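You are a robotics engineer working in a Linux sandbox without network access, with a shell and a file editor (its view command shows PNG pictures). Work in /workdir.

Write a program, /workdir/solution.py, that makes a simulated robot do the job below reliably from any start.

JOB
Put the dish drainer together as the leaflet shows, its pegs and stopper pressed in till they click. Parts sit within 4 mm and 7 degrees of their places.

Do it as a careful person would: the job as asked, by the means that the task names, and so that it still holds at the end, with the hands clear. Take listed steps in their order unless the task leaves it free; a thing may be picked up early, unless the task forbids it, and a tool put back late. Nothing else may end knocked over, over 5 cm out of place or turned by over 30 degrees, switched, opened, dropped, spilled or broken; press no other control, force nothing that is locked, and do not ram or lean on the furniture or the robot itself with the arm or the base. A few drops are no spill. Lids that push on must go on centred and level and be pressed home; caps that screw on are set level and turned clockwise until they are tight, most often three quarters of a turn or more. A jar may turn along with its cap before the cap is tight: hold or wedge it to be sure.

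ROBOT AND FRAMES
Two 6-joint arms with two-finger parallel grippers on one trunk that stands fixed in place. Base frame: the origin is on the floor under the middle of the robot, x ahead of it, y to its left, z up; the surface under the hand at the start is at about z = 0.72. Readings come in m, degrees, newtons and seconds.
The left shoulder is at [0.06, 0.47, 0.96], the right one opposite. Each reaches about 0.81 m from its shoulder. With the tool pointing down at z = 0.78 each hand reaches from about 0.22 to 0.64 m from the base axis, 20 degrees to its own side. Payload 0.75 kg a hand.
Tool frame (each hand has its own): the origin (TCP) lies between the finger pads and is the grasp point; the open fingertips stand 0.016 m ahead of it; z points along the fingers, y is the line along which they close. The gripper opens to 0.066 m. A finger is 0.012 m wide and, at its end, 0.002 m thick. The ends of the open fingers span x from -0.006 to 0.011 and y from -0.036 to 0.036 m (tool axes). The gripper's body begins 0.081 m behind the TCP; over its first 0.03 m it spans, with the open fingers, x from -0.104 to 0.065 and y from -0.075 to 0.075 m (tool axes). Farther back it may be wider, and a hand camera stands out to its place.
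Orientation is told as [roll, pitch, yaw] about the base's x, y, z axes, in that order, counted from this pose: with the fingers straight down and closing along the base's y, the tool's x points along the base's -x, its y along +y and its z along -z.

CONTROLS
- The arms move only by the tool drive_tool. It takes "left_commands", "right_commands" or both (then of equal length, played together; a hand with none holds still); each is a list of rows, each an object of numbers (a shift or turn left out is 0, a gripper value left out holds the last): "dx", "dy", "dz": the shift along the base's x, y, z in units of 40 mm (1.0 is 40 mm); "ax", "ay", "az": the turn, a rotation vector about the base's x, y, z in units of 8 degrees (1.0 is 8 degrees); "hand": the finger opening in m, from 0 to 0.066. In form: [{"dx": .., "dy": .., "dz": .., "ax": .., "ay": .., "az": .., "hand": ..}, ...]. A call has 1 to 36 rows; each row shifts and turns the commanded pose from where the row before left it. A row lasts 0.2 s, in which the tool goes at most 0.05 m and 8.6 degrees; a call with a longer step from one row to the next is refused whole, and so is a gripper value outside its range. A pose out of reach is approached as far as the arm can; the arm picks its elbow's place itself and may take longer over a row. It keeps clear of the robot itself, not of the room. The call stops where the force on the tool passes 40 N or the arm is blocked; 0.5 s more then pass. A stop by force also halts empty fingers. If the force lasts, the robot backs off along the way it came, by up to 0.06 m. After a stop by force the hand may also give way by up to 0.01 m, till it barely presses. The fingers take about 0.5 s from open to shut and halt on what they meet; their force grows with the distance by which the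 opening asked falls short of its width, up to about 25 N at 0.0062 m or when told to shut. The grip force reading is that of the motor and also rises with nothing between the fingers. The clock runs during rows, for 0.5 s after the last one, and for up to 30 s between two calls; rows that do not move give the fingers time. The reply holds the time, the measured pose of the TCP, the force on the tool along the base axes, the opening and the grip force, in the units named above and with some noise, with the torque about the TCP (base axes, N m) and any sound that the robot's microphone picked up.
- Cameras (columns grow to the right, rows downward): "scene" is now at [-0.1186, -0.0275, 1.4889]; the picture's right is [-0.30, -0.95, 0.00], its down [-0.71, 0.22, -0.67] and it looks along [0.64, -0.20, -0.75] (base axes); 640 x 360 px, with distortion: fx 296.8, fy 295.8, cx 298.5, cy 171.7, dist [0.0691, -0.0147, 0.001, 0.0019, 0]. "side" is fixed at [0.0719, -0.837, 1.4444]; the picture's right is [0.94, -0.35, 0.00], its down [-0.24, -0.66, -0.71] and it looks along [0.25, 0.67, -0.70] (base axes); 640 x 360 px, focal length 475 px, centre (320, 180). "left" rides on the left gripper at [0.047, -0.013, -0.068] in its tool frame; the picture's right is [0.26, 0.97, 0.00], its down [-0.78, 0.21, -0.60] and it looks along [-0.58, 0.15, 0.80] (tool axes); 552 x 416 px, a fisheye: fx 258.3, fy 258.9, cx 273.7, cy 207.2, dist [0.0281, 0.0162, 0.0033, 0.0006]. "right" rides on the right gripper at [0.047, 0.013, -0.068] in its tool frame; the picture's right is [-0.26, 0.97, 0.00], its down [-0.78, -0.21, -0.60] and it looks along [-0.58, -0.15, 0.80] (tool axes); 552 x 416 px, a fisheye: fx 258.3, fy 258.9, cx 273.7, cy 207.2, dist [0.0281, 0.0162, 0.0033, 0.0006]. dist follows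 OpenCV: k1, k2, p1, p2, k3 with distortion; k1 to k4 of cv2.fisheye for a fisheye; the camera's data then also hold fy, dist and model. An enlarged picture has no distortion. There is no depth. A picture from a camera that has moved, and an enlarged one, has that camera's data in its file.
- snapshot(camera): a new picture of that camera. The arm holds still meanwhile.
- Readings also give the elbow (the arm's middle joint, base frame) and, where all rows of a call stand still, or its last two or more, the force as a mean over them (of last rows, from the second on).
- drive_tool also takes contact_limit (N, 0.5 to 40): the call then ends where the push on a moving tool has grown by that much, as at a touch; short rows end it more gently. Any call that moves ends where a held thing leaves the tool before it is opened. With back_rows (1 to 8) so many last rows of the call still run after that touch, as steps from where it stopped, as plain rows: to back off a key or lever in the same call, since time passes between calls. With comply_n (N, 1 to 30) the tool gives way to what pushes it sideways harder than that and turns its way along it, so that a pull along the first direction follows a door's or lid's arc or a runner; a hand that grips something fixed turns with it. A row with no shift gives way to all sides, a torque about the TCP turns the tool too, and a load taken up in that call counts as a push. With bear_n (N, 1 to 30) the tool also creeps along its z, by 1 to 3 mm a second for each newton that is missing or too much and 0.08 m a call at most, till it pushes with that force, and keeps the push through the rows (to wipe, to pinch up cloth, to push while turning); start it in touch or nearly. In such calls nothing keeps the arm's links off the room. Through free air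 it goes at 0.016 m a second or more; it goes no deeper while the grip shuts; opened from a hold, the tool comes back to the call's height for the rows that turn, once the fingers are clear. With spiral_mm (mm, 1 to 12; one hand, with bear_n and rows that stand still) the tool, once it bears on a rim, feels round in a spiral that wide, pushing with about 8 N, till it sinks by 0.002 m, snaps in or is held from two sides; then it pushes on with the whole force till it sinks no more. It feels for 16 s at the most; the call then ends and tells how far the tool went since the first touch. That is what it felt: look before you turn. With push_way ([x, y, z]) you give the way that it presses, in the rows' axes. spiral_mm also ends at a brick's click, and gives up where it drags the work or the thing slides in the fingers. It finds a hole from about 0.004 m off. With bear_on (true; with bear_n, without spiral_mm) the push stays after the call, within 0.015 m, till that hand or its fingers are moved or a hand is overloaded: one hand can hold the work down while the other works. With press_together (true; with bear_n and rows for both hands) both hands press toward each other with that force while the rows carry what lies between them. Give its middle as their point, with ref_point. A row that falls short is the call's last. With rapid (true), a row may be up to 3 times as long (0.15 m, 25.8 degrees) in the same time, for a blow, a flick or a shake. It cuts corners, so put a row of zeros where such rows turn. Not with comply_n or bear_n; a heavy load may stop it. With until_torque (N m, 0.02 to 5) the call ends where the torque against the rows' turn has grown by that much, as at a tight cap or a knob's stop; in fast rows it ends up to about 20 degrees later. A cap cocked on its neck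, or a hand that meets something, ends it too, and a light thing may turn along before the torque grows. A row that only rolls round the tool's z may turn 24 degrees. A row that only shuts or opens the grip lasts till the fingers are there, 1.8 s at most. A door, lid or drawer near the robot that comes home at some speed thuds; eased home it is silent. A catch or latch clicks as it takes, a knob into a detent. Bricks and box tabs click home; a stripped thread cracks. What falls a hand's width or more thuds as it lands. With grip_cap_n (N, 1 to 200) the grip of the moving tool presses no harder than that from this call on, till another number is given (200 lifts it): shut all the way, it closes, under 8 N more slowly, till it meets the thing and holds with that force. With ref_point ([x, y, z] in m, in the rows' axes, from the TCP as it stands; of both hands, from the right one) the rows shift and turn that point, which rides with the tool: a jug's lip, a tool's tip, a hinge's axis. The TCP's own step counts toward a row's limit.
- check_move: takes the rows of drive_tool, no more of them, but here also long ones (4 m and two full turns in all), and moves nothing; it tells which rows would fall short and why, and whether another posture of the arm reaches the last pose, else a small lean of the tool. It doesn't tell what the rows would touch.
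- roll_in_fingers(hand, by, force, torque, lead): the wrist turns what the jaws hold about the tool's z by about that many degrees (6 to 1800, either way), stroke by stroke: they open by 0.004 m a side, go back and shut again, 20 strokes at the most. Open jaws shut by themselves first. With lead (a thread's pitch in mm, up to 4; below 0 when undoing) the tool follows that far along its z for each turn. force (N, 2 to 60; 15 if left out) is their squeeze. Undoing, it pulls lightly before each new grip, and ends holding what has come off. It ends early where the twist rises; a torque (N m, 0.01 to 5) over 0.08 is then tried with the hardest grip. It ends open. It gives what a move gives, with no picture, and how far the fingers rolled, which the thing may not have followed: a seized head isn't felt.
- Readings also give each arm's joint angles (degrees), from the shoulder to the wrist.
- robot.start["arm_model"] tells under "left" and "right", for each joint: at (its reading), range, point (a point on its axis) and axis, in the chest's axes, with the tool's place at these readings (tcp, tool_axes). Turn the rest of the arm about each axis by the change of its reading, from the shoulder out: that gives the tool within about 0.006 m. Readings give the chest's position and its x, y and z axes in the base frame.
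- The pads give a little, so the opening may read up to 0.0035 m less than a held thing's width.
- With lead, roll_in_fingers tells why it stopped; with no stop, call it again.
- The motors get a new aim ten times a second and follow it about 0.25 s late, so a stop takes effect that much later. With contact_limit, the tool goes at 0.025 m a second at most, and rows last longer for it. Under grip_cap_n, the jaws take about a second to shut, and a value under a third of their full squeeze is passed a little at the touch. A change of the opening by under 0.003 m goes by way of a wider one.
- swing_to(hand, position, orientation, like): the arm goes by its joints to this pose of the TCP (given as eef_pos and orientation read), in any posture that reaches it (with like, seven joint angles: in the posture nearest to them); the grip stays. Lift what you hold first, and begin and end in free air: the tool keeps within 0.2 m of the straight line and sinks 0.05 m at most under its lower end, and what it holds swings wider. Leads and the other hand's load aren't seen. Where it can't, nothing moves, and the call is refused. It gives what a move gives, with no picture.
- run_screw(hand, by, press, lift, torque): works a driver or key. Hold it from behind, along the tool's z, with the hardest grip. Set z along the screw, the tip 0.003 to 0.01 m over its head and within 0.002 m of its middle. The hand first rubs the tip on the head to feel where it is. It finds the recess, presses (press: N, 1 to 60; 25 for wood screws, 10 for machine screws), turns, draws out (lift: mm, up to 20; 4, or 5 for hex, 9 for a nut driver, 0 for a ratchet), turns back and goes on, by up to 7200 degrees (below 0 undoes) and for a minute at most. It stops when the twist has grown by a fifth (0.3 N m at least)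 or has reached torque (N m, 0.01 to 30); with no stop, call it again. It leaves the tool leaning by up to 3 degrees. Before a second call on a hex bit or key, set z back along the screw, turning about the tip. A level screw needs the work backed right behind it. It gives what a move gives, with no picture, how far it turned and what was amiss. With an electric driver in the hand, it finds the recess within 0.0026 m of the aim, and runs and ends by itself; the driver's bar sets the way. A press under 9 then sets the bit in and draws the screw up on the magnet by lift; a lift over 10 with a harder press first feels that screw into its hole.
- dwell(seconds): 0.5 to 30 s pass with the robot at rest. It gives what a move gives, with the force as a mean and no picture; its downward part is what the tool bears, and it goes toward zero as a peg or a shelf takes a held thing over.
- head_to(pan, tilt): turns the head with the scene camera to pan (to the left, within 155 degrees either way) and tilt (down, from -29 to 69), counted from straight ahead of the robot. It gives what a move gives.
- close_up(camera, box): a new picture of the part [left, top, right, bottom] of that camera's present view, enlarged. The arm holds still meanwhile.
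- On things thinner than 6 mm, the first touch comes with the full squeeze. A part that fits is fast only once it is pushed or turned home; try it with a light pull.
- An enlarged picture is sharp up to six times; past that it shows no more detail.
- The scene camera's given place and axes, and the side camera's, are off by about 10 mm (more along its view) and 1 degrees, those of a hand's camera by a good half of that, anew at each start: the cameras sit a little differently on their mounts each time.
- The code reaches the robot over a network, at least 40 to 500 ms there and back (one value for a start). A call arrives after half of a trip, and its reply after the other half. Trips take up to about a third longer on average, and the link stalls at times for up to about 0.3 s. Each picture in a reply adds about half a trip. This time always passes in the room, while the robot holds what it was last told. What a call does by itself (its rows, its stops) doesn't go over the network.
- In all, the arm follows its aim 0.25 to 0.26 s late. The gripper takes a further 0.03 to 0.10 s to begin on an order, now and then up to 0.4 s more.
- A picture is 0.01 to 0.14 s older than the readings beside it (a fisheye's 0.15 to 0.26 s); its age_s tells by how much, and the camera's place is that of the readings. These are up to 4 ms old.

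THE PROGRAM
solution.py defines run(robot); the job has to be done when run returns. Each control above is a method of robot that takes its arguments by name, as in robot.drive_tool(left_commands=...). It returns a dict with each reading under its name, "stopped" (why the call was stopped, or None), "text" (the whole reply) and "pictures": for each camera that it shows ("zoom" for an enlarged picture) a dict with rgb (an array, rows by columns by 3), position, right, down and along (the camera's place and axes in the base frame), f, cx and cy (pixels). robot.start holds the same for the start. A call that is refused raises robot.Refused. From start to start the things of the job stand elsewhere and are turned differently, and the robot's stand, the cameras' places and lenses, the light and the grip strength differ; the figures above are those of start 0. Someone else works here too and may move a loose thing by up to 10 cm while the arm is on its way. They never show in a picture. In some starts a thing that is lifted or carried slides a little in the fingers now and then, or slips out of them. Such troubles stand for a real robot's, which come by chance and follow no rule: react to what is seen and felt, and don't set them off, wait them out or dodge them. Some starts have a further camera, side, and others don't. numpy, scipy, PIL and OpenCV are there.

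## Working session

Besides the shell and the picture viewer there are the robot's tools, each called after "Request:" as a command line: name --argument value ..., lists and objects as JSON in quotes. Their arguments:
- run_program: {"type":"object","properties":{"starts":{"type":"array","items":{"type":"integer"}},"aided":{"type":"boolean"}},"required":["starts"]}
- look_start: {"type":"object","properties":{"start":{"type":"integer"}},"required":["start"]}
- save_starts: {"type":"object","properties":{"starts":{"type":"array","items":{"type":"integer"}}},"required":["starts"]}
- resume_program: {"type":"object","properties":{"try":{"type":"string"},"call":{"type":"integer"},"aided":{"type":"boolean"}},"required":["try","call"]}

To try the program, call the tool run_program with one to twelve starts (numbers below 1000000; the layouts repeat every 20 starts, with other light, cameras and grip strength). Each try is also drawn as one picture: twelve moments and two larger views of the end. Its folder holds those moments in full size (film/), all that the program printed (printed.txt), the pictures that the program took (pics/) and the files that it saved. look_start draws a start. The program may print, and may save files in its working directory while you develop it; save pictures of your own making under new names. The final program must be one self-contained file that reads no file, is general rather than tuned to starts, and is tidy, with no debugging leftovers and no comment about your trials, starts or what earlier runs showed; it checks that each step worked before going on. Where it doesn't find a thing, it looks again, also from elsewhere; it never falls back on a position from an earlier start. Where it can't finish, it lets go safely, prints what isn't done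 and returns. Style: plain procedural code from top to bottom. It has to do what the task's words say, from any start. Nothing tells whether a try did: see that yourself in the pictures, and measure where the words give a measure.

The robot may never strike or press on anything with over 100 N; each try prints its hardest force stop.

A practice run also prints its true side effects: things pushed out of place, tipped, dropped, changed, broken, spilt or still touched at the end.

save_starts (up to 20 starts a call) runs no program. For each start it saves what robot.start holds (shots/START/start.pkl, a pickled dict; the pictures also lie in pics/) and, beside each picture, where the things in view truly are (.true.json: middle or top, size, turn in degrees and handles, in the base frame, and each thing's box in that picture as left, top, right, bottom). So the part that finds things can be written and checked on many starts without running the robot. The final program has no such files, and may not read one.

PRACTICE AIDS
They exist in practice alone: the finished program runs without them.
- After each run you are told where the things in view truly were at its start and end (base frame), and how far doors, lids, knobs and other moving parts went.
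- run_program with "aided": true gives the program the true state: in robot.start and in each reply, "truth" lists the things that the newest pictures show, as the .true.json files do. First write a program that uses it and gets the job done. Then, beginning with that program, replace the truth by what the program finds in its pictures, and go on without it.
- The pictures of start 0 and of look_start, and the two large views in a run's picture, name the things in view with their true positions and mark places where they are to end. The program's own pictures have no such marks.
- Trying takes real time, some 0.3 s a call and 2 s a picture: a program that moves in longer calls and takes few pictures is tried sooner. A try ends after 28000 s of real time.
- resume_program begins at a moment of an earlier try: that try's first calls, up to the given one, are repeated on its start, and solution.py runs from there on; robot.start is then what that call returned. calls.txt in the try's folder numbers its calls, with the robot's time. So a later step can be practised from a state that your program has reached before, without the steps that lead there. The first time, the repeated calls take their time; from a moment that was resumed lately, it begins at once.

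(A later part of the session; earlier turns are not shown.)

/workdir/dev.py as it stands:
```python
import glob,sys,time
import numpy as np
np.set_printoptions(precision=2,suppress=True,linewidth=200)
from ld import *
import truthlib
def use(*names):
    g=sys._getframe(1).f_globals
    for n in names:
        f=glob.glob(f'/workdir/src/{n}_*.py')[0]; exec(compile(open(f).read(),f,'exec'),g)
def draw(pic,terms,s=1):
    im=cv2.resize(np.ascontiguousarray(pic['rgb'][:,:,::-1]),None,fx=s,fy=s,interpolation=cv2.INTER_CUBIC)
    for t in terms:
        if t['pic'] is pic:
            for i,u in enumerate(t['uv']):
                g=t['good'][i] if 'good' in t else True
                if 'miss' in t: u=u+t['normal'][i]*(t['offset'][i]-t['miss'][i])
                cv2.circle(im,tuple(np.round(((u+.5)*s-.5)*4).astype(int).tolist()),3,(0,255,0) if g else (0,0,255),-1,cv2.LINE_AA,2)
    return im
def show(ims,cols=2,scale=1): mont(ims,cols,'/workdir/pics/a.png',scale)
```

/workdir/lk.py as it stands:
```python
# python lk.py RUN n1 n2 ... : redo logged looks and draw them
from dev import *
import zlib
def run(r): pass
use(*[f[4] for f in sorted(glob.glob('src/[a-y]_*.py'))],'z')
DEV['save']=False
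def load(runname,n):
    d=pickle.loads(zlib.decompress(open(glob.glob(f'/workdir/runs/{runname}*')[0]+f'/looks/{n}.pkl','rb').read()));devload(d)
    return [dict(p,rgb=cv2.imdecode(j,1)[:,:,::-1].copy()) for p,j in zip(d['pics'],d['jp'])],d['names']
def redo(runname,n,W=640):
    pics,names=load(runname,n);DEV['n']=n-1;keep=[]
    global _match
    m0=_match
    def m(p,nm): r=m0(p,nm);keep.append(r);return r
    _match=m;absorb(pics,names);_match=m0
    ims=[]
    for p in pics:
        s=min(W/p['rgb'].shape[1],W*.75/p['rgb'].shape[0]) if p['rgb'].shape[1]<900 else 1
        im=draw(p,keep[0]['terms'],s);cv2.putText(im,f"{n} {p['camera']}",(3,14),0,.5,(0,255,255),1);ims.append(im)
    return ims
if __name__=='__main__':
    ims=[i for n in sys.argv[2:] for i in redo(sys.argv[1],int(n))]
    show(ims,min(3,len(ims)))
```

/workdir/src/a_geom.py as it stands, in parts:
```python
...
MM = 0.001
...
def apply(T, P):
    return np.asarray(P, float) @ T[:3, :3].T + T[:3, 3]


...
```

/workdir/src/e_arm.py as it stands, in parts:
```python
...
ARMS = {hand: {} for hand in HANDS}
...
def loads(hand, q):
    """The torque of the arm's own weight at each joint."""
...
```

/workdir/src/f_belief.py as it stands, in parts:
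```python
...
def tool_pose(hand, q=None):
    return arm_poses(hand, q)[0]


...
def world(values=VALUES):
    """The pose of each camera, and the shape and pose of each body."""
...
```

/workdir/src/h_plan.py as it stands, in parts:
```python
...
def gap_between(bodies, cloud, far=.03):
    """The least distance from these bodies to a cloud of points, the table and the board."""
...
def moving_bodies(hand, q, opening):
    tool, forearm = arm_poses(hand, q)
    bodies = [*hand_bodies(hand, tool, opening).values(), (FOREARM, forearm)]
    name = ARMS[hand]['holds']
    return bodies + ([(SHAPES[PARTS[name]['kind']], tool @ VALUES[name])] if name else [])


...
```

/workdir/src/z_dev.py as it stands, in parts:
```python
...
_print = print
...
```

View /workdir/runs/024_start11/film.png

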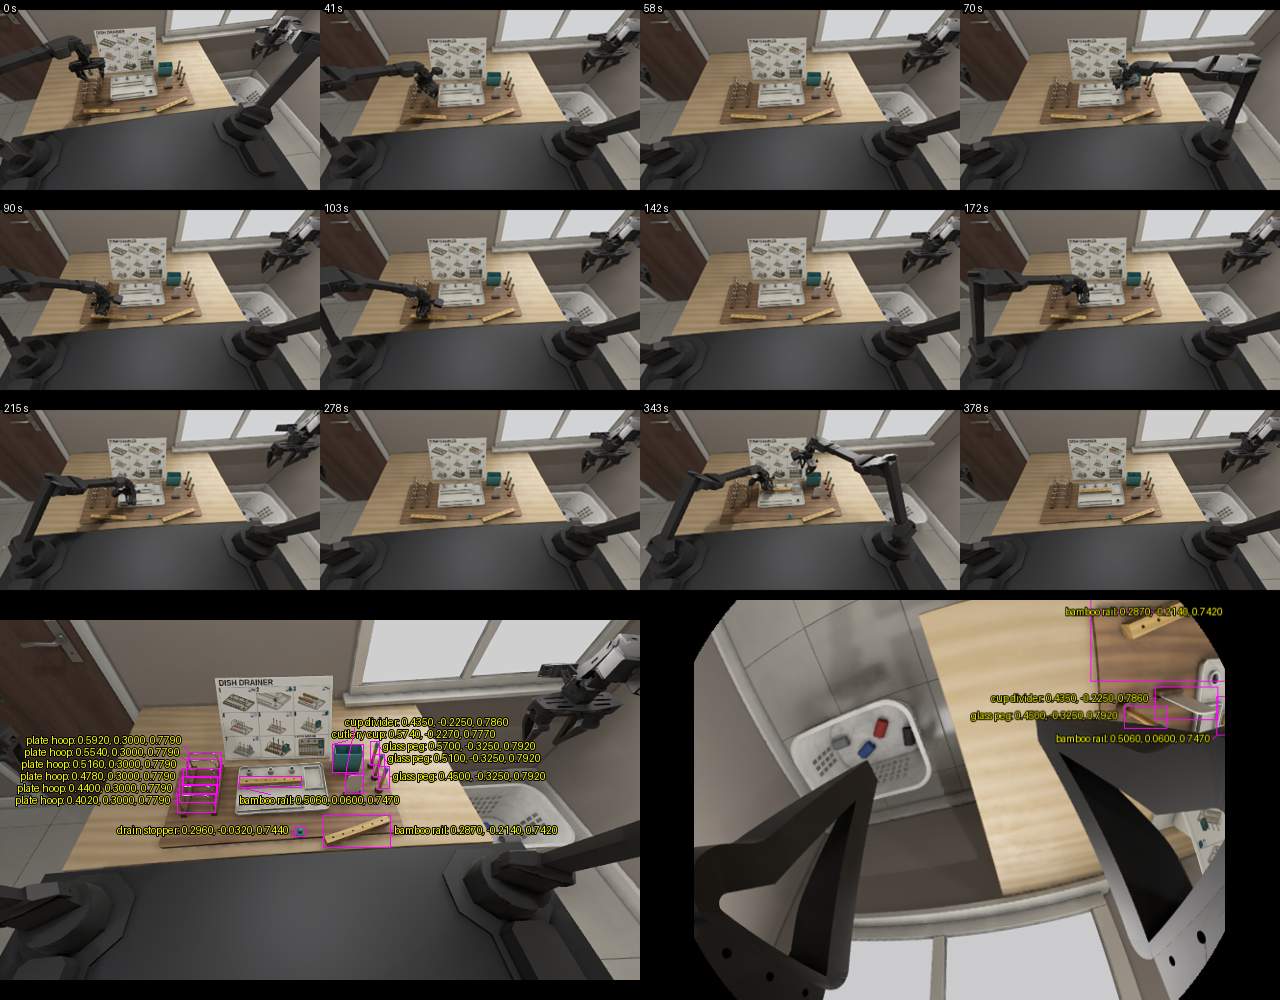

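```bash
cd /workdir; grep -n "INSERT left rail" runs/024_start19/out.txt | cut -c1-150; awk '/INSERT left rail/{n++} n==1' runs/024_start19/out.txt | cut -c1-200 | head -60
```

```text
63:[93 189s] INSERT left rail 1 z [-0.01 -0.35 -0.94] q [ -31.   40.   91.  -30.   41. -101.]
104:[146 312s] INSERT left rail 1 z [ 0.03 -0.44 -0.9 ] q [-33.  43.  90. -37.  37. -95.]
171:[237 472s] INSERT left rail 1 z [ 0.01 -0.23 -0.97] q [-37.  47.  78. -15.  49.  62.]
[93 189s] INSERT left rail 1 z [-0.01 -0.35 -0.94] q [ -31.   40.   91.  -30.   41. -101.]
[101 212s] L34 l:tray=80/171 l:rail1=163/216 s:tray=301/350 s:rail1=168/276 r:tray=249/350 r:rail1=199/336 odd 4.8 l9.3mm/1.70 r2.3mm/0.50  1.6s
[101 212s] held [  1.1 -10.4  27.9   0.5 -10.2  38.2] tilt [-0.7  2.7]
[101 212s] slant [ 0.22 -0.43  1.  ]
[102 217s] peck [ 1.  -2.7 12.5  0.4 -2.7 12.8] tilt [0.  0.1]
[105 217s] L35 l:tray=75/170 l:rail1=168/217 s:tray=295/350 s:rail1=179/275 r:tray=225/350 r:rail1=165/312 odd 1.8 l0.7mm/0.15 r0.2mm/0.03  1.7s
[105 217s] held [ 1.9 -3.9 12.6  1.3 -3.9 12.9] tilt [0.3 0.1]
[106 224s] PECK [ 1.4 -1.5  9.   1.1 -1.5 12.1] tilt [-0.5  0.8]
[107 228s] PECK [-0.7  0.6  6.2 -0.9  0.6  8.3] tilt [-0.2  0.5]
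[108 230s] push 1.0 [ 0.2  0.2  7.3 -0.7  0.2  6.8] tilt [-0.1 -0.1] [-9.9, 7.1, 7.1]
[109 232s] push 3.0 [ 0.6 -0.   6.9 -0.9 -0.   7.1] tilt [-0.3  0. ] [-5.7, 2.9, 13.5]
[113 233s] L36 l:tray=95/158 l:rail1=170/211 s:tray=301/350 s:rail1=120/220 r:tray=220/350 r:rail1=108/218 odd 2.6 l0.3mm/0.29 r0.2mm/0.03  1.6s
[113 233s] held [ 0.2  0.2 11.2 -0.1  0.5 -0.9] tilt [ 1.6 -3.1]
[114 237s] push 1.0 [-0.2 -1.6  5.5 -0.8 -1.6  6.3] tilt [-0.   0.2] [2.3, -1.3, 9.3]
[115 239s] push 3.0 [-0.3 -1.7  5.5 -0.8 -1.7  6.1] tilt [-0.1  0.1] [-4.1, -0.9, 10.6]
[119 240s] L37 l:tray=81/165 l:rail1=197/216 s:tray=303/350 s:rail1=110/211 r:tray=223/350 r:rail1=106/216 odd 2.7 l0.4mm/0.22 r0.1mm/0.02  1.9s
[119 240s] held [ 0.6 -1.6 11.  -0.7 -1.2 -0.9] tilt [ 0.8 -3.1]
[120 246s] peck [ 2.4 -3.3 14.   1.1 -3.3 15. ] tilt [-0.3  0.3]
[123 246s] L38 l:tray=83/157 l:rail1=207/217 s:tray=304/350 s:rail1=165/270 r:tray=223/350 r:rail1=200/311 odd 1.9 l0.9mm/0.24 r0.1mm/0.03  1.8s
[123 246s] held [ 3.5 -4.8 14.9  1.9 -4.8 17. ] tilt [-0.8  0.6]
[124 253s] PECK [ 6.2 -2.6 13.8  0.7 -2.5 15.6] tilt [-2.2  0.5]
[125 257s] PECK [ 0.5 -2.5 12.  -2.  -2.5 14.8] tilt [-1.4  0.7]
[126 260s] peck [ 1.6 -3.1 13.6  0.1 -3.1 14.5] tilt [-0.5  0.2]
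[129 260s] L39 l:tray=86/186 l:rail1=214/217 s:tray=299/350 s:rail1=175/270 r:tray=234/350 r:rail1=191/311 odd 1.3 l0.1mm/0.12 r0.1mm/0.01  2.2s
[129 260s] held [ 2.3 -3.9 13.8  1.2 -3.9 15.3] tilt [-0.6  0.4]
[130 267s] PECK [ 1.4 -3.  12.4 -0.8 -2.9 15.5] tilt [-1.1  0.8]
[131 271s] PECK [ 5.  -1.6 14.8  1.5 -1.6 17.3] tilt [-1.9  0.7]
[132 274s] peck [ 2.5 -1.6 14.3 -0.  -1.6 14.4] tilt [-0.7  0. ]
[135 274s] L40 l:tray=81/183 l:rail1=207/215 s:tray=302/350 s:rail1=159/270 r:tray=231/350 r:rail1=188/312 odd 1.4 l0.5mm/0.03 r0.1mm/0.01  1.9s
[135 274s] held [ 3.1 -2.2 14.2  0.7 -2.2 14.5] tilt [-0.9  0.1]
[136 281s] PECK [ 3.6 -2.2 13.7 -0.6 -2.1 16.6] tilt [-2.   0.8]
[137 286s] PECK [ 4.7 -2.4 13.8  0.9 -2.3 16.6] tilt [-2.1  0.8]
[138 289s] peck [ 3.2 -1.8 14.   1.  -1.8 13.7] tilt [-0.8 -0.1]
[141 289s] L41 l:tray=82/166 l:rail1=208/216 s:tray=301/350 s:rail1=158/271 r:tray=218/350 r:rail1=171/309 odd 1.7 l0.3mm/0.11 r0.1mm/0.01  2.0s
[141 289s] L42 l:tray=82/165 l:rail1=206/266 s:tray=299/350 s:rail1=140/220 r:tray=217/350 r:rail1=155/273 odd 0.9 l0.1mm/0.07 r0.0mm/0.00  1.8s
[141 289s] held 
[142 298s] PECK [-2.5  3.4  3.5 -1.4  3.5  5.9] tilt [-0.3  0.6]
[143 302s] PECK [-2.   3.1  3.7 -1.7  3.1  5.7] tilt [-0.3  0.5]
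[143 302s] PRINT Trouble: the rail 1 does not find its way in
[143 302s] RECOVER
[146 312s] ===== ('rail', 1)
```

```bash
cd /workdir; sed -n '45,63p' runs/024_start19/out.txt | cut -c1-200; python tv.py 024_start19 4; python lk.py 024_start19 33 34 36 >/dev/null
```

```text
[72 142s] L25 r:tray=96/186 r:rail2=260/272 s:tray=220/249 s:rail2=124/130 l:tray=168/350 l:rail2=69/163 odd 2.2 l0.2mm/0.08 r0.5mm/0.21  1.8s
[72 142s] held [-0.6 -0.6  0.1 -1.7 -0.6  1.5] tilt [ 1.9 -0.4]
[73 146s] fingers right 40 -> 39.5
[77 149s] L26 r:tray=202/350 r:rail2=294/311 s:tray=298/326 s:rail2=151/155 l:tray=162/350 l:rail2=100/217 odd 1.4 l0.2mm/0.03 r0.7mm/0.09  2.1s
[77 149s] SEATED rail 2 [-1.2 -0.8  0.4 -1.8 -0.8  0.9] tilt [ 1.2 -0.1] tray [-0.1  0.1] -0.0
[77 149s] ===== ('rail', 1)
[78 149s] L27 s:cup1=92/137 odd 0.1   0.2s
[79 149s] L28 s:rail1=241/244 odd 0.4   0.2s
[80 149s] L29 s:stopper1=47/73 odd 0.3   0.2s
[80 149s] PICK left rail 1 cost 8.8 [ 0.   30.   13.93] z [-0.27  0.35 -0.9 ] at [-193.67  260.14   -1.25] axis [-0.01 -0.    1.  ]
[86 178s] L30 l:rail1=234/257 s:rail1=225/232 odd 2.4 l7.4mm/0.79  0.3s
[88 181s] L31 l:rail1=214/248 odd 0.5 l0.3mm/0.15  0.2s
[89 185s] peck [-0.24 -0.44 -0.65]
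[90 185s] L32 l:rail1=202/244 odd 1.9 l0.9mm/0.11  0.2s
[91 186s] fingers left 0 -> 23.2
[93 189s] L33 l:rail1=171/220 odd 1.7 l0.5mm/0.03  0.2s
[93 189s] held 
[93 189s] ===== ('rail', 1)
[93 189s] INSERT left rail 1 z [-0.01 -0.35 -0.94] q [ -31.   40.   91.  -30.   41. -101.]
t19 L23:rail2*(6,1,2) L33:rail1*(2,1,4) L34:rail1*(1,7,9) L35-41:rail1*(0,16,-0) L42-56:rail1*(-0,-17,-0) L57:rail1*(3,41,-0) L70:stopper1(-4,1,3) L71:hoop3(-28,305,-6) L76:hoop6*(7,11,-1) L81:stopper1(-4,1,3) L86:hoop5*(5,10,-1)/workdir/tv.py:22: DeprecationWarning: 'count' is passed as positional argument
  if last and last[0]==name and np.linalg.norm(last[1]-e)<5 and n-last[2]<4: out[-1]=re.sub(r'(-\d+)?:',f'-{n}:',out[-1],1)
```

View /workdir/pics/a.png

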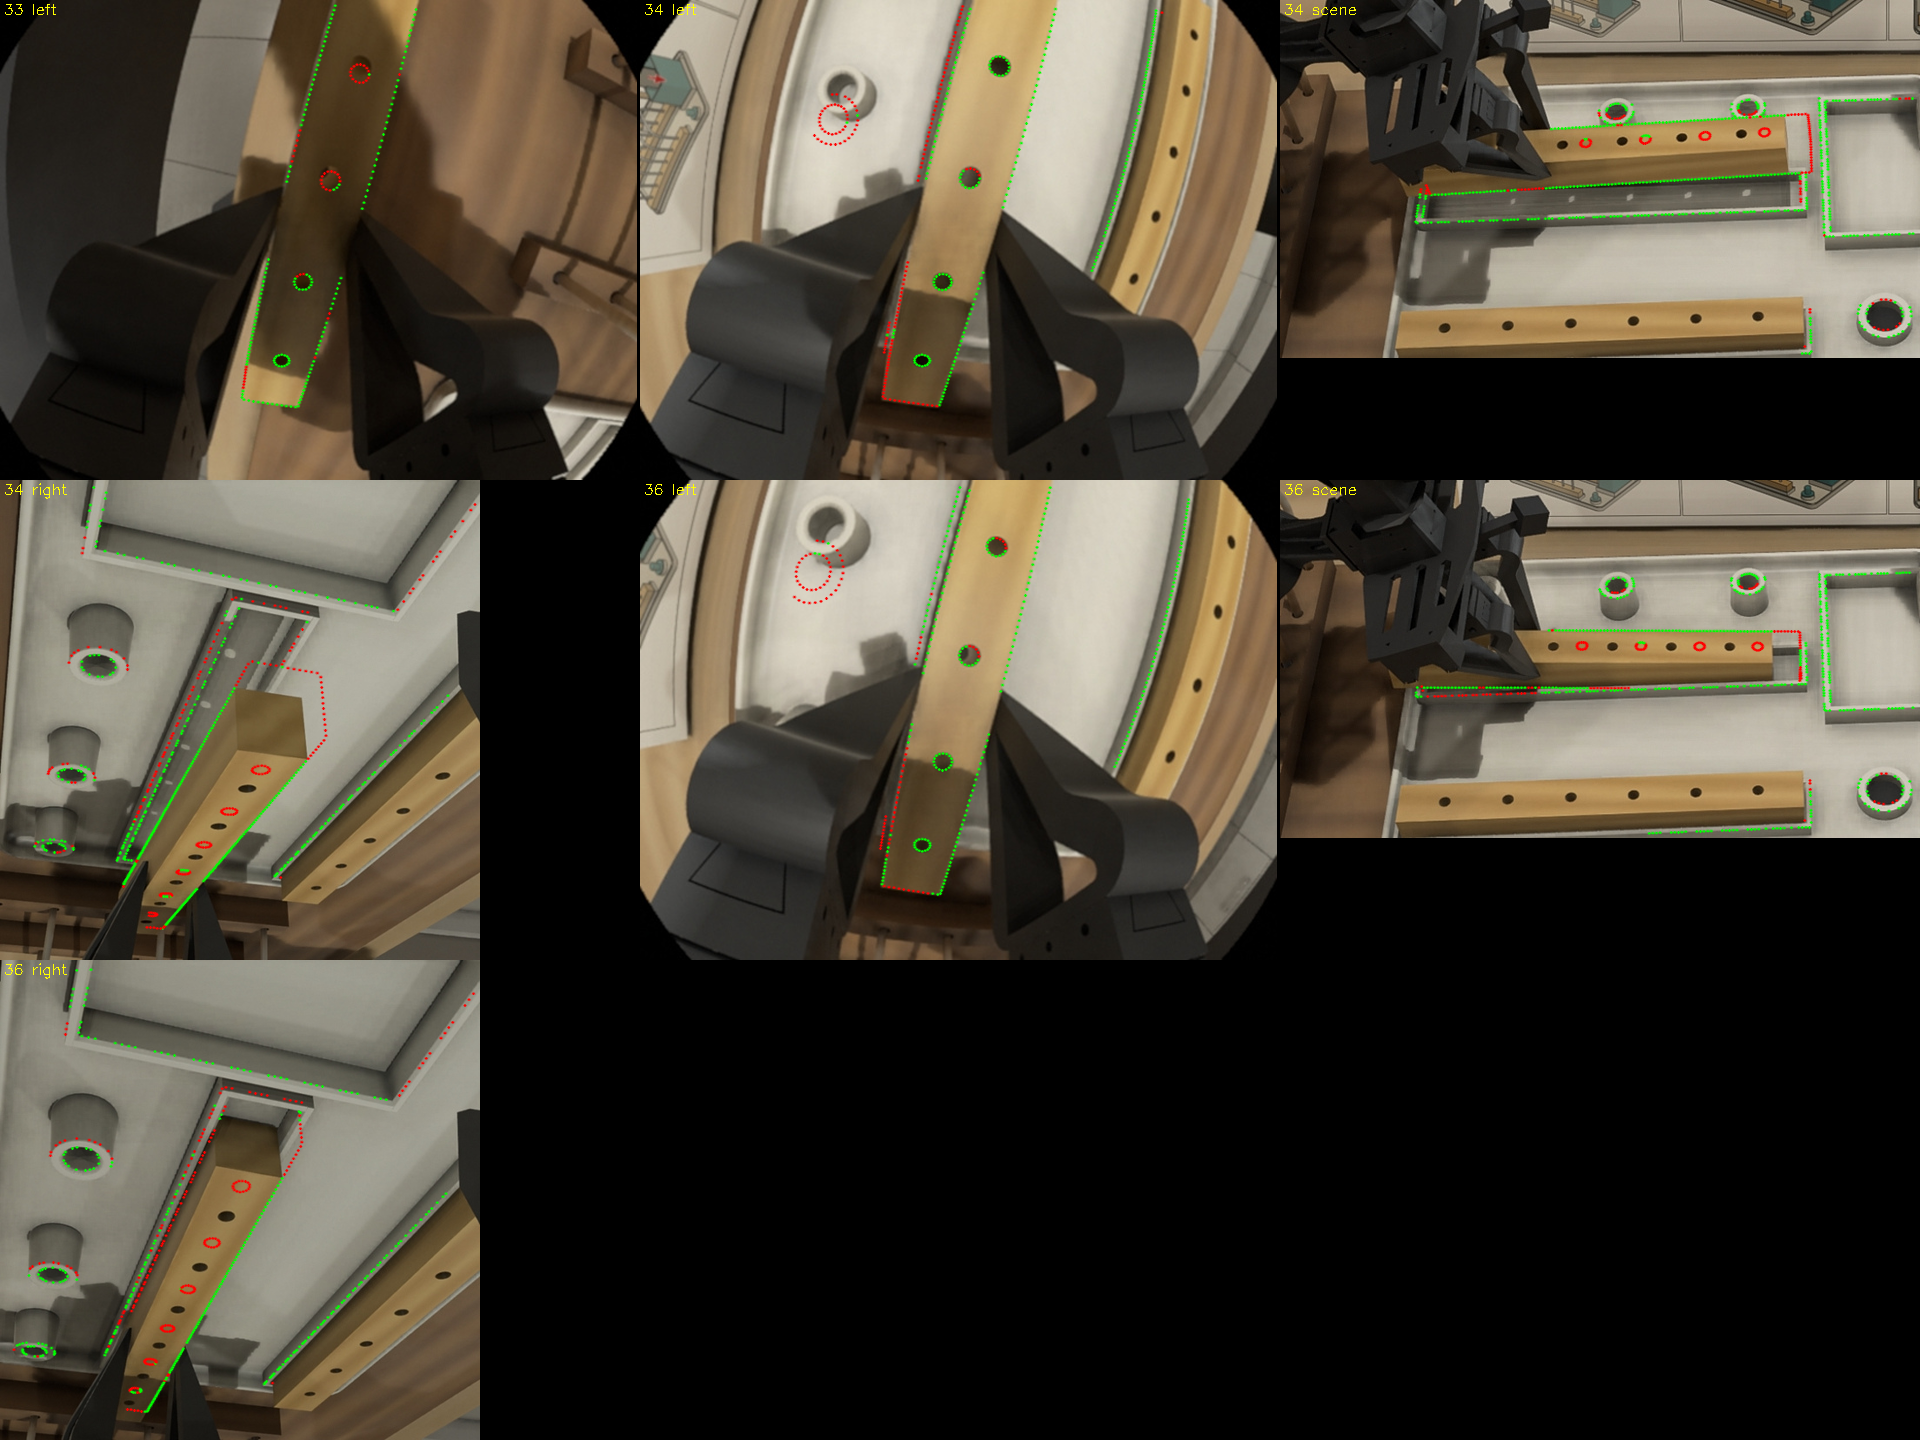

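```bash
cd /workdir; sed -i 's/out\[-1\],1)/out[-1],count=1)/' tv.py; python tv.py 024 5; awk '/PLAN/{n++} n==1' runs/024_start222/out.txt | cut -c1-170 | head -75
```

```text
t11 L21:cup1(3,-1,-5) L23:stopper1(-4,0,6) L24:rail1(-103,170,-5) L25-26:rail1(-99,171,5) L27:rail1(-116,-172,1) L28:cup1(4,-1,-5) L29-32:rail1(-116,-172,2) L34:stopper1(-5,0,8) L35:rail1(-103,170,-5) L36-40:rail1(-99,171,5) L41:cup1(4,-1,-5) L43:stopper1(-5,-0,8) L44:rail1(-103,170,-5) L45-47:rail1(-99,170,5) L48:cup1(4,-1,-6) L49:rail1(-100,170,6) L51:stopper1(-6,-0,9) L52:cup1(4,-1,-6) L54:stopper1(-6,-0,9) L55:rail1(-203,170,-5) L56:cup1(4,-1,-6) L58:stopper1(-6,-0,9) L59:rail1(-203,170,-5)
t12 L41:peg1*(6,2,3) L78-88:divider1(1,1,-9) L89-92:divider1(51,-36,-57) L115:peg2*(4,-4,-2)
t13 L26:peg3(40,-250,-61) L54:peg3(0,79,0) L59:peg3(0,79,0)
t14 L36:rail2*(-1,2,-12) L37:rail2*(-0,-1,-7)
t15 L18:stopper1(6,-3,-7) L33:cup1(37,-145,-5)
t19 L23:rail2*(6,1,2) L34:rail1*(1,7,9) L35-41:rail1*(0,16,-0) L42-56:rail1*(-0,-17,-0) L57:rail1*(3,41,-0) L71:hoop3(-28,305,-6) L76:hoop6*(7,11,-1) L86:hoop5*(5,10,-1)
rt2 L45:peg1(85,-259,-65) L59:peg2*(3,-0,-4) L69:peg1(-1,79,0)
222 L23:peg3*(-4,2,4) L39:stopper1*(1,-2,8) L40:stopper1(-3,4,1) L80:peg3(-1,80,0) L84:peg3(-1,80,0) L85:peg3(-0,4,3)
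rt3 L31:rail2(30,-17,-40) L43:rail2(32,-18,-43) L50:rail2(33,-19,-44) L52:peg3(7,-385,-5)
rt4 L14:cup1(2,-2,-4) L18:stopper1(-6,3,9) L19-20:stopper1(2,-1,-5) L25:stopper1(-258,-147,-737) L26-29:stopper1(-98,388,-720) L33:stopper1(-258,-147,-737) L34-37:stopper1(-98,391,-723) L41:stopper1(-258,-147,-737) L42-45:stopper1(-104,393,-717) L49:stopper1(-258,-147,-737) L50-53:stopper1(-101,395,-718) L63-66:stopper1(-105,394,-718) L67:rail2(-59,148,-5) L78:stopper1(-98,389,-719) L87:stopper1(-98,389,-719) L96-99:stopper1(-98,389,-719) L100:rail2(-2,-2,4) L104-107:rail2*(-3,-0,4) L108-111:stopper1(-105,393,-718) L112-119:rail2(-3,-3,4) L120-123:stopper1(-98,387,-721) L124-127:rail2(-4,-3,4)
rt5 L25:cup1(-118,-354,-34) L27:cup1(-4,4,5) L28-35:cup1(-12,7,4) L36:cup1(-11,6,-2) L40-42:cup1(-6,5,9) L43-49:cup1(-16,5,5) L53:cup1(-182,-342,-34) L60:cup1*(3,-1,5)
rt6 L28:stopper1(3,-1,-5) L35:stopper1(4,-2,-6) L36:divider1(-100,-87,-50) L39:stopper1(5,-2,-7) L40:divider1(-100,-87,-50) L41-44:divider1(-103,-88,-61) L47:stopper1(5,-2,-8) L48:divider1(-100,-87,-50) L49-52:divider1(-103,-87,-61) L55:stopper1(5,-2,-8) L56:divider1(-100,-87,-50) L57-64:divider1(-103,-87,-61) L67-68:stopper1(6,-3,-8)
[37 92s] PLAN S0 p1 p2 p0 
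[38 92s] L14 s:cup1=282/350 odd 0.1   0.1s
[39 92s] L15 s:rail1=348/350 odd 0.1   0.1s
[40 92s] L16 s:rail2=336/350 odd 0.2   0.2s
[41 92s] L17 s:stopper1=149/156 odd 0.3   0.1s
[45 107s] L18 r:stopper1=68/98 r:peg2=59/60 r:peg3=105/126 s:stopper1=152/160 s:peg2=120/124 s:peg3=120/125 odd 1.3 r1.4mm/0.30  0.6s
[47 111s] L19 r:peg3=110/124 odd 0.3 r0.4mm/0.08  0.2s
[48 115s] peck [-0.45  0.57 -1.04]
[49 115s] L20 r:peg3=112/122 odd 0.3 r0.3mm/0.05  0.3s
[50 119s] peck [ 0.8  -0.49 -0.39]
[51 119s] L21 r:peg3=112/122 odd 0.2 r0.2mm/0.03  0.2s
[52 121s] fingers right 0 -> 10.6
[54 124s] L22 r:peg3=90/108 odd 1.9 r0.1mm/0.02  0.2s
[54 124s] held 
[54 124s] ===== ('stopper', 0)
[54 124s] SETASIDE right
[54 124s] PUTDOWN right [-155.17 -445.81   -2.05] [ 0.78 -0.62  0.  ]
[59 141s] L23 r:peg3=109/113 s:peg3=85/104 odd 0.9 r0.7mm/0.37  0.4s
[61 147s] fingers right 26 -> 25.7
[64 150s] L24 r:peg3=110/161 s:peg3=98/158 odd 1.4 r2.0mm/0.22  0.4s
[64 150s] ===== ('stopper', 0)
[65 150s] L25 s:cup1=288/350 odd 0.1   0.2s
[66 150s] L26 s:rail1=348/350 odd 0.0   0.2s
[67 150s] L27 s:rail2=336/350 odd 0.0   0.3s
[68 150s] L28 s:stopper1=153/162 odd 0.2   0.2s
[68 150s] PICK right stopper 1 cost 8.0 [ 0.  0. 21.] z [ 0.19  0.33 -0.93] at [ 130.27 -306.76   -3.68] axis [0.65 0.08 0.76]
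[72 163s] L29 r:stopper1=63/98 s:stopper1=153/162 odd 0.4 r1.9mm/0.32  0.3s
[74 166s] L30 r:stopper1=69/99 odd 0.9 r0.6mm/0.10  0.2s
[75 170s] peck [0.75 0.12 0.31]
[76 170s] L31 r:stopper1=56/76 odd 0.3 r0.9mm/0.13  0.1s
[77 172s] fingers right 0 -> 14.5
[79 175s] L32 r:stopper1=30/31 odd 1.8 r0.0mm/0.01  0.4s
[79 175s] held 
[79 175s] ===== ('stopper', 0)
[79 175s] INSERT right stopper 1 z [ 0.85 -0.01 -0.52] q [ 52.  44. 108. -96.  47. -39.]
[88 206s] L33 r:tray=99/143 r:stopper1=31/31 s:tray=283/350 l:tray=73/92 l:stopper1=106/110 odd 3.1 l8.7mm/1.02 r3.6mm/0.54  0.7s
[88 206s] held [-3.2 -1.9 17.2] tilt [5.1 2. ]
[88 206s] slant [0.3  0.23 1.  ]
[89 211s] peck [ 0.5 -0.5  9.4] tilt [0.2 0.3]
[92 211s] L34 r:tray=91/138 r:stopper1=29/30 s:tray=283/350 s:stopper1=1/7 l:tray=54/80 l:stopper1=112/114 odd 1.5 l0.4mm/0.09 r0.1mm/0.11  0.6s
[92 211s] held [-1.5 -0.5  8.5] tilt [0.6 0.7]
[93 217s] PECK [-0.5  0.6  9.1] tilt [-0.4  0.4]
[94 221s] PECK [-0.8  1.6  8.9] tilt [-0.4  0.4]
[95 225s] peck [ 0.7  0.8 12. ] tilt [-0.2  0.2]
[98 225s] L35 r:tray=104/152 r:stopper1=30/31 s:tray=281/350 s:stopper1=1/8 l:tray=54/81 l:stopper1=112/114 odd 1.1 l0.1mm/0.03 r0.3mm/0.06  0.7s
[98 225s] held [-1.   0.4 11.1] tilt [0.4 0.7]
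[99 231s] PECK [ 0.6  2.1 11.1] tilt [-0.8  0.5]
[100 235s] PECK [ 1.5  1.6 11.5] tilt [-0.9  0.6]
[101 239s] peck [ 0.6  1.7 11.9] tilt [-0.1  0. ]
[104 239s] L36 r:tray=97/148 r:stopper1=30/31 s:tray=280/350 s:stopper1=3/11 l:tray=58/80 l:stopper1=113/114 odd 0.9 l0.1mm/0.02 r0.2mm/0.05  1.2s
[104 239s] held [-1.3  1.5 10.7] tilt [0.3 0.1]
[105 245s] PECK [ 1.5  2.8 12.2] tilt [-1.   0.3]
[106 250s] PECK [ 0.5  0.2 12.1] tilt [-0.9  0.3]
[107 253s] peck [ 1.7  1.  10.2] tilt [-0.   0.2]
[110 253s] L37 r:tray=96/146 r:stopper1=30/31 s:tray=280/350 s:stopper1=5/12 l:tray=56/79 l:stopper1=114/115 odd 0.9 l0.1mm/0.03 r0.4mm/0.05  0.7s
[110 253s] held [-0.2  0.6  9.3] tilt [0.1 0.2]
[111 259s] PECK [-0.5  0.7 12.2] tilt [-0.9  0.4]
[112 264s] PECK [ 1.4  1.1 12.4] tilt [-1.   0.6]
[113 267s] peck [ 1.  -0.3  9.9] tilt [0.1 0.5]
[116 267s] L38 r:tray=95/144 r:stopper1=30/31 s:tray=276/350 s:stopper1=6/13 l:tray=51/80 l:stopper1=114/116 odd 0.5 l0.0mm/0.01 r0.1mm/0.05  0.8s
[116 267s] held [-0.7 -0.3  9. ] tilt [0.2 0.5]
[117 273s] PECK [-1.   0.6 12.2] tilt [-0.7  0.3]
[118 278s] PECK [ 0.3  2.9 12.4] tilt [-0.9  0.2]
[118 278s] PRINT Trouble: the stopper 1 does not find its way in
[118 278s] RECOVER
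[121 290s] ===== ('stopper', 0)
[121 290s] PUTDOWN right [-198.22 -469.29   -2.62] [ 0.   -0.73  0.68]
[126 331s] L39 r:stopper1=20/34 s:stopper1=38/38 odd 3.1 r4.3mm/0.51  0.3s
[128 338s] fingers right 29 -> 28.9
[131 341s] L40 r:stopper1=112/112 s:stopper1=127/127 odd 2.4 r2.6mm/0.79  0.3s
[131 341s] ===== ('stopper', 0)
[132 341s] L41 s:cup1=235/298 odd 0.6   0.2s
[133 341s] L42 s:rail1=348/350 odd 0.5   0.2s
[134 341s] L43 s:rail2=337/350 odd 0.3   0.2s
[135 341s] L44 s:stopper1=125/127 odd 1.2   0.1s
```

```bash
cd /workdir; python lk.py 024_start222 36 >/dev/null; cat > /tmp/q.py <<'E'
from lk import *
import zlib
load('024_start222',36)
h='right';T=tool_pose(h);_print(T.round(3))
for n,(b,U) in world()[1].items():
    if n.startswith('right'): continue
    gs=[gap_between([x],apply(U,b['cloud']),.05)/MM for x in moving_bodies(h,ARMS[h]['q'],ARMS[h]['opening'])]
    if n in('tray','board','platform','rail 1','rail 2','cup 1'): _print(n,np.round(gs,1))
L=pickle.loads(zlib.decompress(open('runs/024_start222/log.pkl','rb').read()))
C=[x for x in L if x[0] not in('look','follow')]
for i in (88,92,93,94,98,99,100):
    n,kw,r=C[i];_print(i+1,n,r.get('right_eef_pos'),r.get('right_contact_force'),r.get('right_torque'),r.get('right_joint angles'),[k for k in r if len(k)>25])
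E
sed -i 's/_print/P/g; 1a import builtins;P=builtins.print' /tmp/q.py; PYTHONPATH=. python /tmp/q.py
```

```text
Traceback (most recent call last):
  File "/tmp/q.py", line 1, in <module>
    from lk import *
  File "/workdir/lk.py", line 2, in <module>
    from dev import *
  File "/workdir/dev.py", line 4, in <module>
    from ld import *
  File "/workdir/ld.py", line 1, in <module>
    import glob,json,pickle,cv2,numpy as np,os
ModuleNotFoundError: No module named 'cv2'
```

View /workdir/pics/a.png

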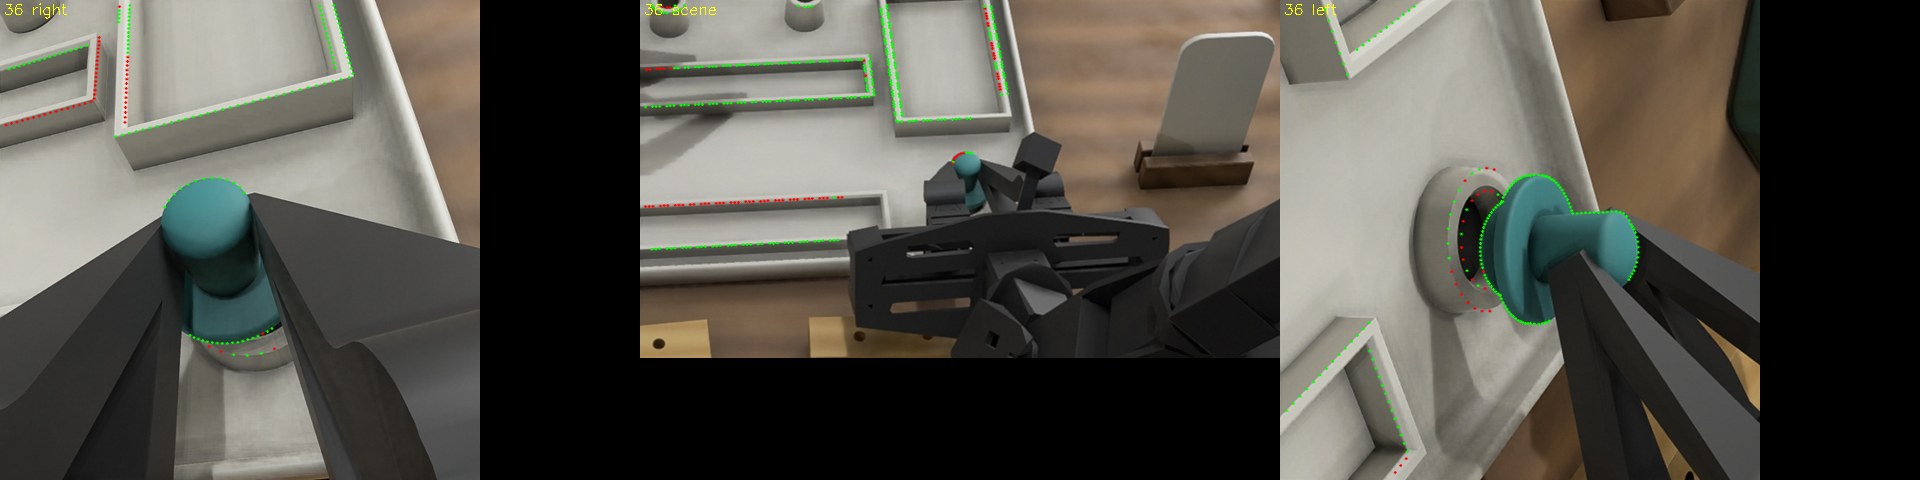

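```bash
cd /workdir; echo "import builtins;P=builtins.print" >> lk.py; sed -i 2d /tmp/q.py; cp /tmp/q.py q.py; python q.py
```

```text
[[ 0.44  0.05  0.9  -0.08]
 [ 0.   -1.    0.06 -0.12]
 [ 0.9  -0.02 -0.44  0.04]
 [ 0.    0.    0.    1.  ]]
board [26.4 26.7  3.1 50.  12.1]
platform [26.4 26.7  3.1 50.  12.1]
tray [17.6 17.6  3.1 50.   4.1]
cup 1 [26.4 26.7  3.1 50.  12.1]
rail 1 [26.4 26.7  3.1 50.  12.1]
rail 2 [16.5 16.6  3.1 50.  12.1]
89 drive_tool [0.464, -0.1838, 0.7679] [-0.4, -1.2, -2.6] [-0.05, -0.16, -0.04] [53.4, 44.3, 0.0, 108.7, -100.7, 51.4, -33.5] ["right joints allow a turn about the tool's z of"]
93 drive_tool [0.4631, -0.1831, 0.7676] [-2.1, -5.8, 8.2] [-0.05, 1.28, 0.34] [53.6, 44.7, 0.0, 109.0, -102.1, 52.3, -31.9] ["right joints allow a turn about the tool's z of"]
94 drive_tool [0.4632, -0.1823, 0.7676] [-3.4, -2.4, 7.3] [-0.07, 1.36, 0.24] [53.5, 44.6, 0.0, 109.3, -103.0, 52.0, -31.5] ["right joints allow a turn about the tool's z of"]
95 drive_tool [0.4646, -0.1831, 0.7706] [-2.0, -4.0, -0.9] [0.02, 0.0, 0.06] [53.2, 44.0, 0.0, 109.4, -102.8, 51.5, -31.9] ["right joints allow a turn about the tool's z of"]
99 drive_tool [0.4646, -0.182, 0.7697] [-2.9, -0.6, 10.2] [-0.31, 1.91, 0.17] [53.4, 44.5, 0.0, 109.7, -104.8, 52.4, -30.2] ["right joints allow a turn about the tool's z of"]
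100 drive_tool [0.4658, -0.1827, 0.7702] [-1.6, -3.1, 11.0] [-0.33, 1.75, 0.06] [53.1, 44.4, 0.0, 110.2, -106.2, 52.2, -29.6] ["right joints allow a turn about the tool's z of"]
101 drive_tool [0.4653, -0.1826, 0.7709] [-0.3, 0.5, -0.3] [0.0, -0.02, -0.1] [52.8, 43.8, 0.0, 110.6, -106.4, 51.1, -29.3] ["right joints allow a turn about the tool's z of"]
```

```bash
cd /workdir; awk '/===== \(.cup/{n++} n>=1' runs/024_start12/out.txt | cut -c1-180 | grep -v "s:stopper1=\|^.\{10,16\} L[0-9]* s:rail\|fingers" | head -105
```

```text
[146 279s] ===== ('cup', 0)
[147 279s] L43 s:cup1=53/58 odd 0.4   0.2s
[149 279s] PICK right cup 1 cost 16.5 [ 48.5 -13.   85. ] z [ 0.58  0.3  -0.76] at [ 180.92 -303.3    -6.38] axis [-0.01 -0.    1.  ]
[156 296s] L47 r:cup1=209/305 odd 1.3 r1.2mm/0.34  0.3s
[157 300s] peck [-4.83 -1.37 -4.14]
[158 300s] L48 r:cup1=198/298 odd 2.9 r2.7mm/0.52  0.3s
[159 304s] peck [-0.5  -1.07 -0.9 ]
[160 304s] L49 r:cup1=166/266 odd 1.9 r3.2mm/0.48  0.2s
[161 307s] peck [-5.41 -0.46 -4.13]
[162 307s] L50 r:cup1=60/265 odd 1.3 r0.0mm/0.01 cup 1:AMISS 0.2s
[162 307s] L51 r:cup1=217/272 odd 3.1 r0.6mm/0.13  0.1s
[163 311s] peck [-2.52 -0.22 -2.29]
[164 311s] L52 r:cup1=95/245 odd 3.2 r0.5mm/0.04 cup 1:AMISS 0.2s
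[164 311s] L53 r:cup1=164/241 odd 3.0 r2.5mm/0.27  0.2s
[164 311s] PRINT Trouble: the right hand does not get to the cup 1
[164 311s] RECOVER
[170 329s] ===== ('cup', 0)
[171 329s] L54 s:cup1=248/350 odd 2.3   0.2s
[173 329s] PICK right cup 1 cost 10.6 [48.5  0.  85. ] z [ 0.65  0.19 -0.74] at [ 175.79 -310.24   -8.64] axis [-0. -0.  1.]
[179 345s] L58 r:cup1=266/350 odd 1.4 r0.5mm/0.18  0.4s
[180 348s] peck [-0.07  1.85 -0.82]
[181 348s] L59 r:cup1=200/257 odd 0.4 r1.0mm/0.02  0.2s
[182 352s] peck [ 1.78  1.47 -0.06]
[183 352s] L60 r:cup1=196/250 odd 0.5 r0.3mm/0.05  0.2s
[186 357s] L61 r:cup1=177/242 odd 1.2 r0.2mm/0.06  0.2s
[186 357s] held 
[186 357s] ===== ('cup', 0)
[186 357s] INSERT right cup 1 z [-0.01  0.61 -0.79] q [ 29.  53.  58.  36.  62. -80.]
[193 372s] L62 r:tray=165/247 r:cup1=127/256 s:tray=316/350 s:cup1=234/299 l:tray=139/209 l:cup1=147/187 odd 1.9 l1.6mm/0.53 r1.6mm/0.45  2.2s
[193 372s] held [ 1.2 -1.9 33.3  1.2 -2.1 32.8] tilt [ 0.3 -0.1]
[193 372s] slant [0.15 0.41 1.  ]
[194 378s] peck [ 3.1  3.5 26.4  3.1  3.8 27.6] tilt [-0.7 -0.2]
[197 378s] L63 r:tray=162/245 r:cup1=134/256 s:tray=283/350 s:cup1=222/299 l:tray=129/192 l:cup1=168/218 odd 1.8 l1.0mm/0.12 r0.5mm/0.03  1.8s
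[197 378s] held [ 1.7  3.7 27.   1.7  3.9 27.8] tilt [-0.4 -0.3]
[198 384s] PECK [ 0.3  2.3 13.2  0.3  1.3 13.4] tilt [-0.1 -1. ]
[199 388s] PECK [ 0.   0.7 12.2  0.   0.2 13.3] tilt [-0.6 -0.8]
[200 390s] push 1.0 [ 0.   0.7  7.4 -0.   1.2  8.1] tilt [-0.4  0.4] [-13.0, -5.5, 1.0]
[201 393s] push 1.0 [ 0.9  0.6 -0.2  0.9  0.7  0.5] tilt [-0.4  0.1] [-6.6, -3.2, 3.9]
[202 395s] push 3.0 [-0.  -0.9 -0.7 -0.  -0.5 -0.3] tilt [-0.2  0.3] [-3.4, -0.3, 8.5]
[206 396s] L64 r:tray=107/194 r:cup1=128/176 s:tray=277/350 s:cup1=188/243 l:tray=111/227 l:cup1=212/274 odd 1.7 l0.4mm/0.10 r0.5mm/0.02  0.9s
[206 396s] held [-0.4 -0.2  0.4 -0.5 -0.3  2.3] tilt [-1.  -0.2]
[207 399s] push 1.0 [ 1.  -0.6 -0.1  1.   0.   0.3] tilt [-0.3  0.2] [-14.9, -7.6, 3.6]
[208 401s] push 3.0 [ 1.3 -1.3 -0.3  1.3 -0.6  0.3] tilt [-0.4  0.4] [6.2, 2.2, 12.4]
[212 402s] L65 r:tray=109/201 r:cup1=129/177 s:tray=270/350 s:cup1=173/219 l:tray=110/227 l:cup1=214/274 odd 1.0 l0.1mm/0.05 r0.2mm/0.04  1.1s
[212 402s] held [-0.5 -0.2  1.1 -0.5  0.1  1. ] tilt [0.  0.1]
[217 408s] L66 r:tray=140/266 r:cup1=185/262 s:tray=252/350 s:cup1=242/306 l:tray=140/278 l:cup1=232/310 odd 1.3 l0.1mm/0.03 r0.3mm/0.16  1.1s
[217 408s] SEATED cup 1 [-0.5 -0.2  0.3 -0.5  0.3  0.6] tilt [-0.2 -0.1] tray [-38.5  12.6] 1.1
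[217 408s] ===== ('divider', 0)
[219 408s] PICK right divider 1 cost 5.0 [ 0.  0. 88.] z [ 0.5   0.01 -0.86] at [ -51.94 -244.28    1.62] axis [-0. -0.  1.]
[223 417s] L69 r:divider1=108/116 s:divider1=48/49 odd 2.3 r4.8mm/0.65  0.3s
[225 420s] L70 r:divider1=108/116 odd 0.9 r0.5mm/0.06  0.1s
[226 423s] peck [-1.21  0.12 -1.34]
[227 423s] L71 r:divider1=83/97 odd 0.8 r0.3mm/0.14  0.2s
[228 427s] peck [-0.91  1.05 -0.55]
[229 427s] L72 r:divider1=61/85 odd 0.8 r0.3mm/0.05  0.2s
[232 432s] L73 r:divider1=101/110 odd 0.6 r0.1mm/0.04  0.2s
[232 432s] held 
[232 432s] ===== ('divider', 0)
[232 432s] INSERT right divider 1 z [ 0.5  -0.   -0.87] q [  43.   57.   45.  -26.   61. -129.]
[237 438s] L74 r:tray=170/204 r:cup1=191/264 r:divider1=74/100 s:tray=223/325 s:cup1=156/212 s:divider1=39/46 l:cup1=199/270 l:divider1=43/51 odd 2.8 l0.4mm/0.06 r2.3mm/0.70  2.1s
[237 438s] held [ -4.   -1.4 109.8  -3.6  -1.4 110. ] tilt [ 0.4 -0.4]
[237 438s] slant [ 0.42 -0.12  1.  ]
[238 444s] peck [ 3.5 -1.  96.2  3.5 -1.  96.3] tilt [-0.4 -0.1]
[241 444s] L75 r:tray=169/202 r:cup1=193/267 r:divider1=85/98 s:tray=238/350 s:cup1=155/203 s:divider1=40/45 l:cup1=189/255 l:divider1=60/65 odd 1.8 l0.1mm/0.00 r0.5mm/0.07  1.1s
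[241 444s] held [ 1.3 -2.  96.5  1.3 -2.  96.4] tilt [-0.3  0. ]
[242 450s] PECK [-0.7 -1.1 86.8 -0.8 -1.1 86.7] tilt [-0.4  0. ]
[243 452s] push 1.0 [-1.4 -0.7 82.3 -1.3 -0.7 82.5] tilt [ 0.1 -0.3] [-7.8, -8.8, 0.3]
[244 454s] push 1.0 [-0.8 -0.1 73.5 -0.6 -0.  73.8] tilt [ 0.1 -0.5] [0.5, 0.2, 3.8]
[245 457s] push 1.0 [-0.2 -0.8 56.5 -0.1 -0.8 56.5] tilt [-0.1 -0.1] [0.5, 0.3, 2.4]
[246 460s] push 1.0 [-0.8 -1.1 40.1 -0.5 -1.1 40.3] tilt [-0.1 -0.3] [2.7, 1.7, 3.7]
[247 463s] push 1.0 [-0.2  0.  23.9 -0.1  0.  24.1] tilt [-0.  -0.4] [3.6, 2.9, 3.6]
[248 466s] push 1.0 [1.1 0.2 9.4 1.2 0.3 9.6] tilt [-0.4 -0.4] [8.7, 8.1, 10.0]
[249 469s] push 1.0 [3.  1.  9.5 3.1 1.  9.8] tilt [-0.9 -0.5] [3.5, 4.8, 15.7]
[250 471s] push 3.0 [ 1.7  0.8  9.5  1.8  0.8 10. ] tilt [-0.2 -0.7] [-6.0, -7.4, 6.5]
[251 473s] push 5.0 [0.9 0.3 9.2 1.  0.3 9.7] tilt [-0.1 -0.7] [6.5, 2.8, 11.5]
[255 474s] L76 r:tray=181/185 r:cup1=171/245 r:divider1=26/30 s:tray=235/350 s:cup1=30/37 l:tray=64/141 l:cup1=191/256 l:divider1=5/5 odd 2.1 l0.3mm/0.06 r1.1mm/0.30  1.4s
[255 474s] held [-0.5  0.5  9.1 -0.6  0.5  9.5] tilt [-0.1 -0.5]
[256 478s] push 1.0 [ 2.2  0.6  9.8  2.2  0.6 10. ] tilt [-0.4 -0.3] [-12.9, -13.4, 2.0]
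[257 480s] push 3.0 [1.6 0.2 9.4 1.7 0.2 9.8] tilt [-0.2 -0.6] [15.0, 11.9, 11.2]
[258 482s] push 5.0 [ 0.9 -0.4  9.2  1.2 -0.4  9.7] tilt [-0.  -0.7] [4.3, -0.9, 10.5]
[262 483s] L77 r:tray=164/185 r:cup1=181/247 r:divider1=26/29 s:tray=241/350 s:cup1=31/38 l:tray=48/142 l:cup1=192/258 l:divider1=4/4 odd 2.2 l0.2mm/0.06 r0.2mm/0.08  1.3s
[262 483s] held [-0.2  0.   8.8 -0.2  0.   9.2] tilt [-0.3 -0.6]
[267 489s] L78 r:tray=304/333 r:cup1=229/285 r:divider1=38/50 s:tray=243/350 s:cup1=59/71 l:tray=120/248 l:cup1=220/291 l:divider1=3/18 odd 2.4 l0.1mm/0.08 r1.1mm/0.13  1.1s
[267 489s] PRINT Trouble: the divider 1 does not sit well
[267 489s] RECOVER
[271 507s] ===== ('divider', 0)
[273 507s] PICK right divider 1 cost 5.3 [  0.   12.  100.5] z [ 0.02  0.77 -0.64] at [   0.58 -103.75   16.88] axis [-0.04  0.    1.  ]
[277 514s] L81 r:cup1=248/304 r:divider1=24/49 s:cup1=233/290 s:divider1=16/51 odd 2.5 r0.1mm/0.02 cup 1:HIDDEN divider 1:AMISS 1.0s
[277 514s] L82 r:cup1=252/310 r:divider1=19/53 s:cup1=236/300 s:divider1=39/50 odd 3.0 r0.9mm/0.39  1.0s
[279 519s] L83 r:divider1=18/68 odd 1.4 r0.5mm/0.11 divider 1:AMISS 0.2s
[279 519s] L84 r:divider1=45/79 odd 1.9 r1.3mm/0.20  0.2s
[280 523s] peck [-0.92 -0.9  -0.72]
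[281 523s] L85 r:divider1=41/62 odd 0.9 r0.9mm/0.13  0.2s
[282 527s] peck [-2.68 -0.74 -1.19]
[283 527s] L86 r:divider1=40/61 odd 1.1 r0.8mm/0.09  0.2s
[286 535s] L87 r:divider1=84/91 odd 0.9 r0.7mm/0.19  0.2s
[286 535s] held [ -0.4  -2.2 103.4   0.5  -2.2 103.5] tilt [-1.2 -0.2]
[286 535s] ===== ('divider', 0)
[286 535s] PRINT Trouble: the right hand cannot bring the divider 1 to its seat
[286 535s] RECOVER
[286 535s] ===== ('divider', 0)
[286 535s] PRINT Trouble: the right hand cannot bring the divider 1 to its seat
[286 535s] RECOVER
[286 535s] ===== ('divider', 0)
[286 535s] PRINT Trouble: the right hand cannot bring the divider 1 to its seat
```

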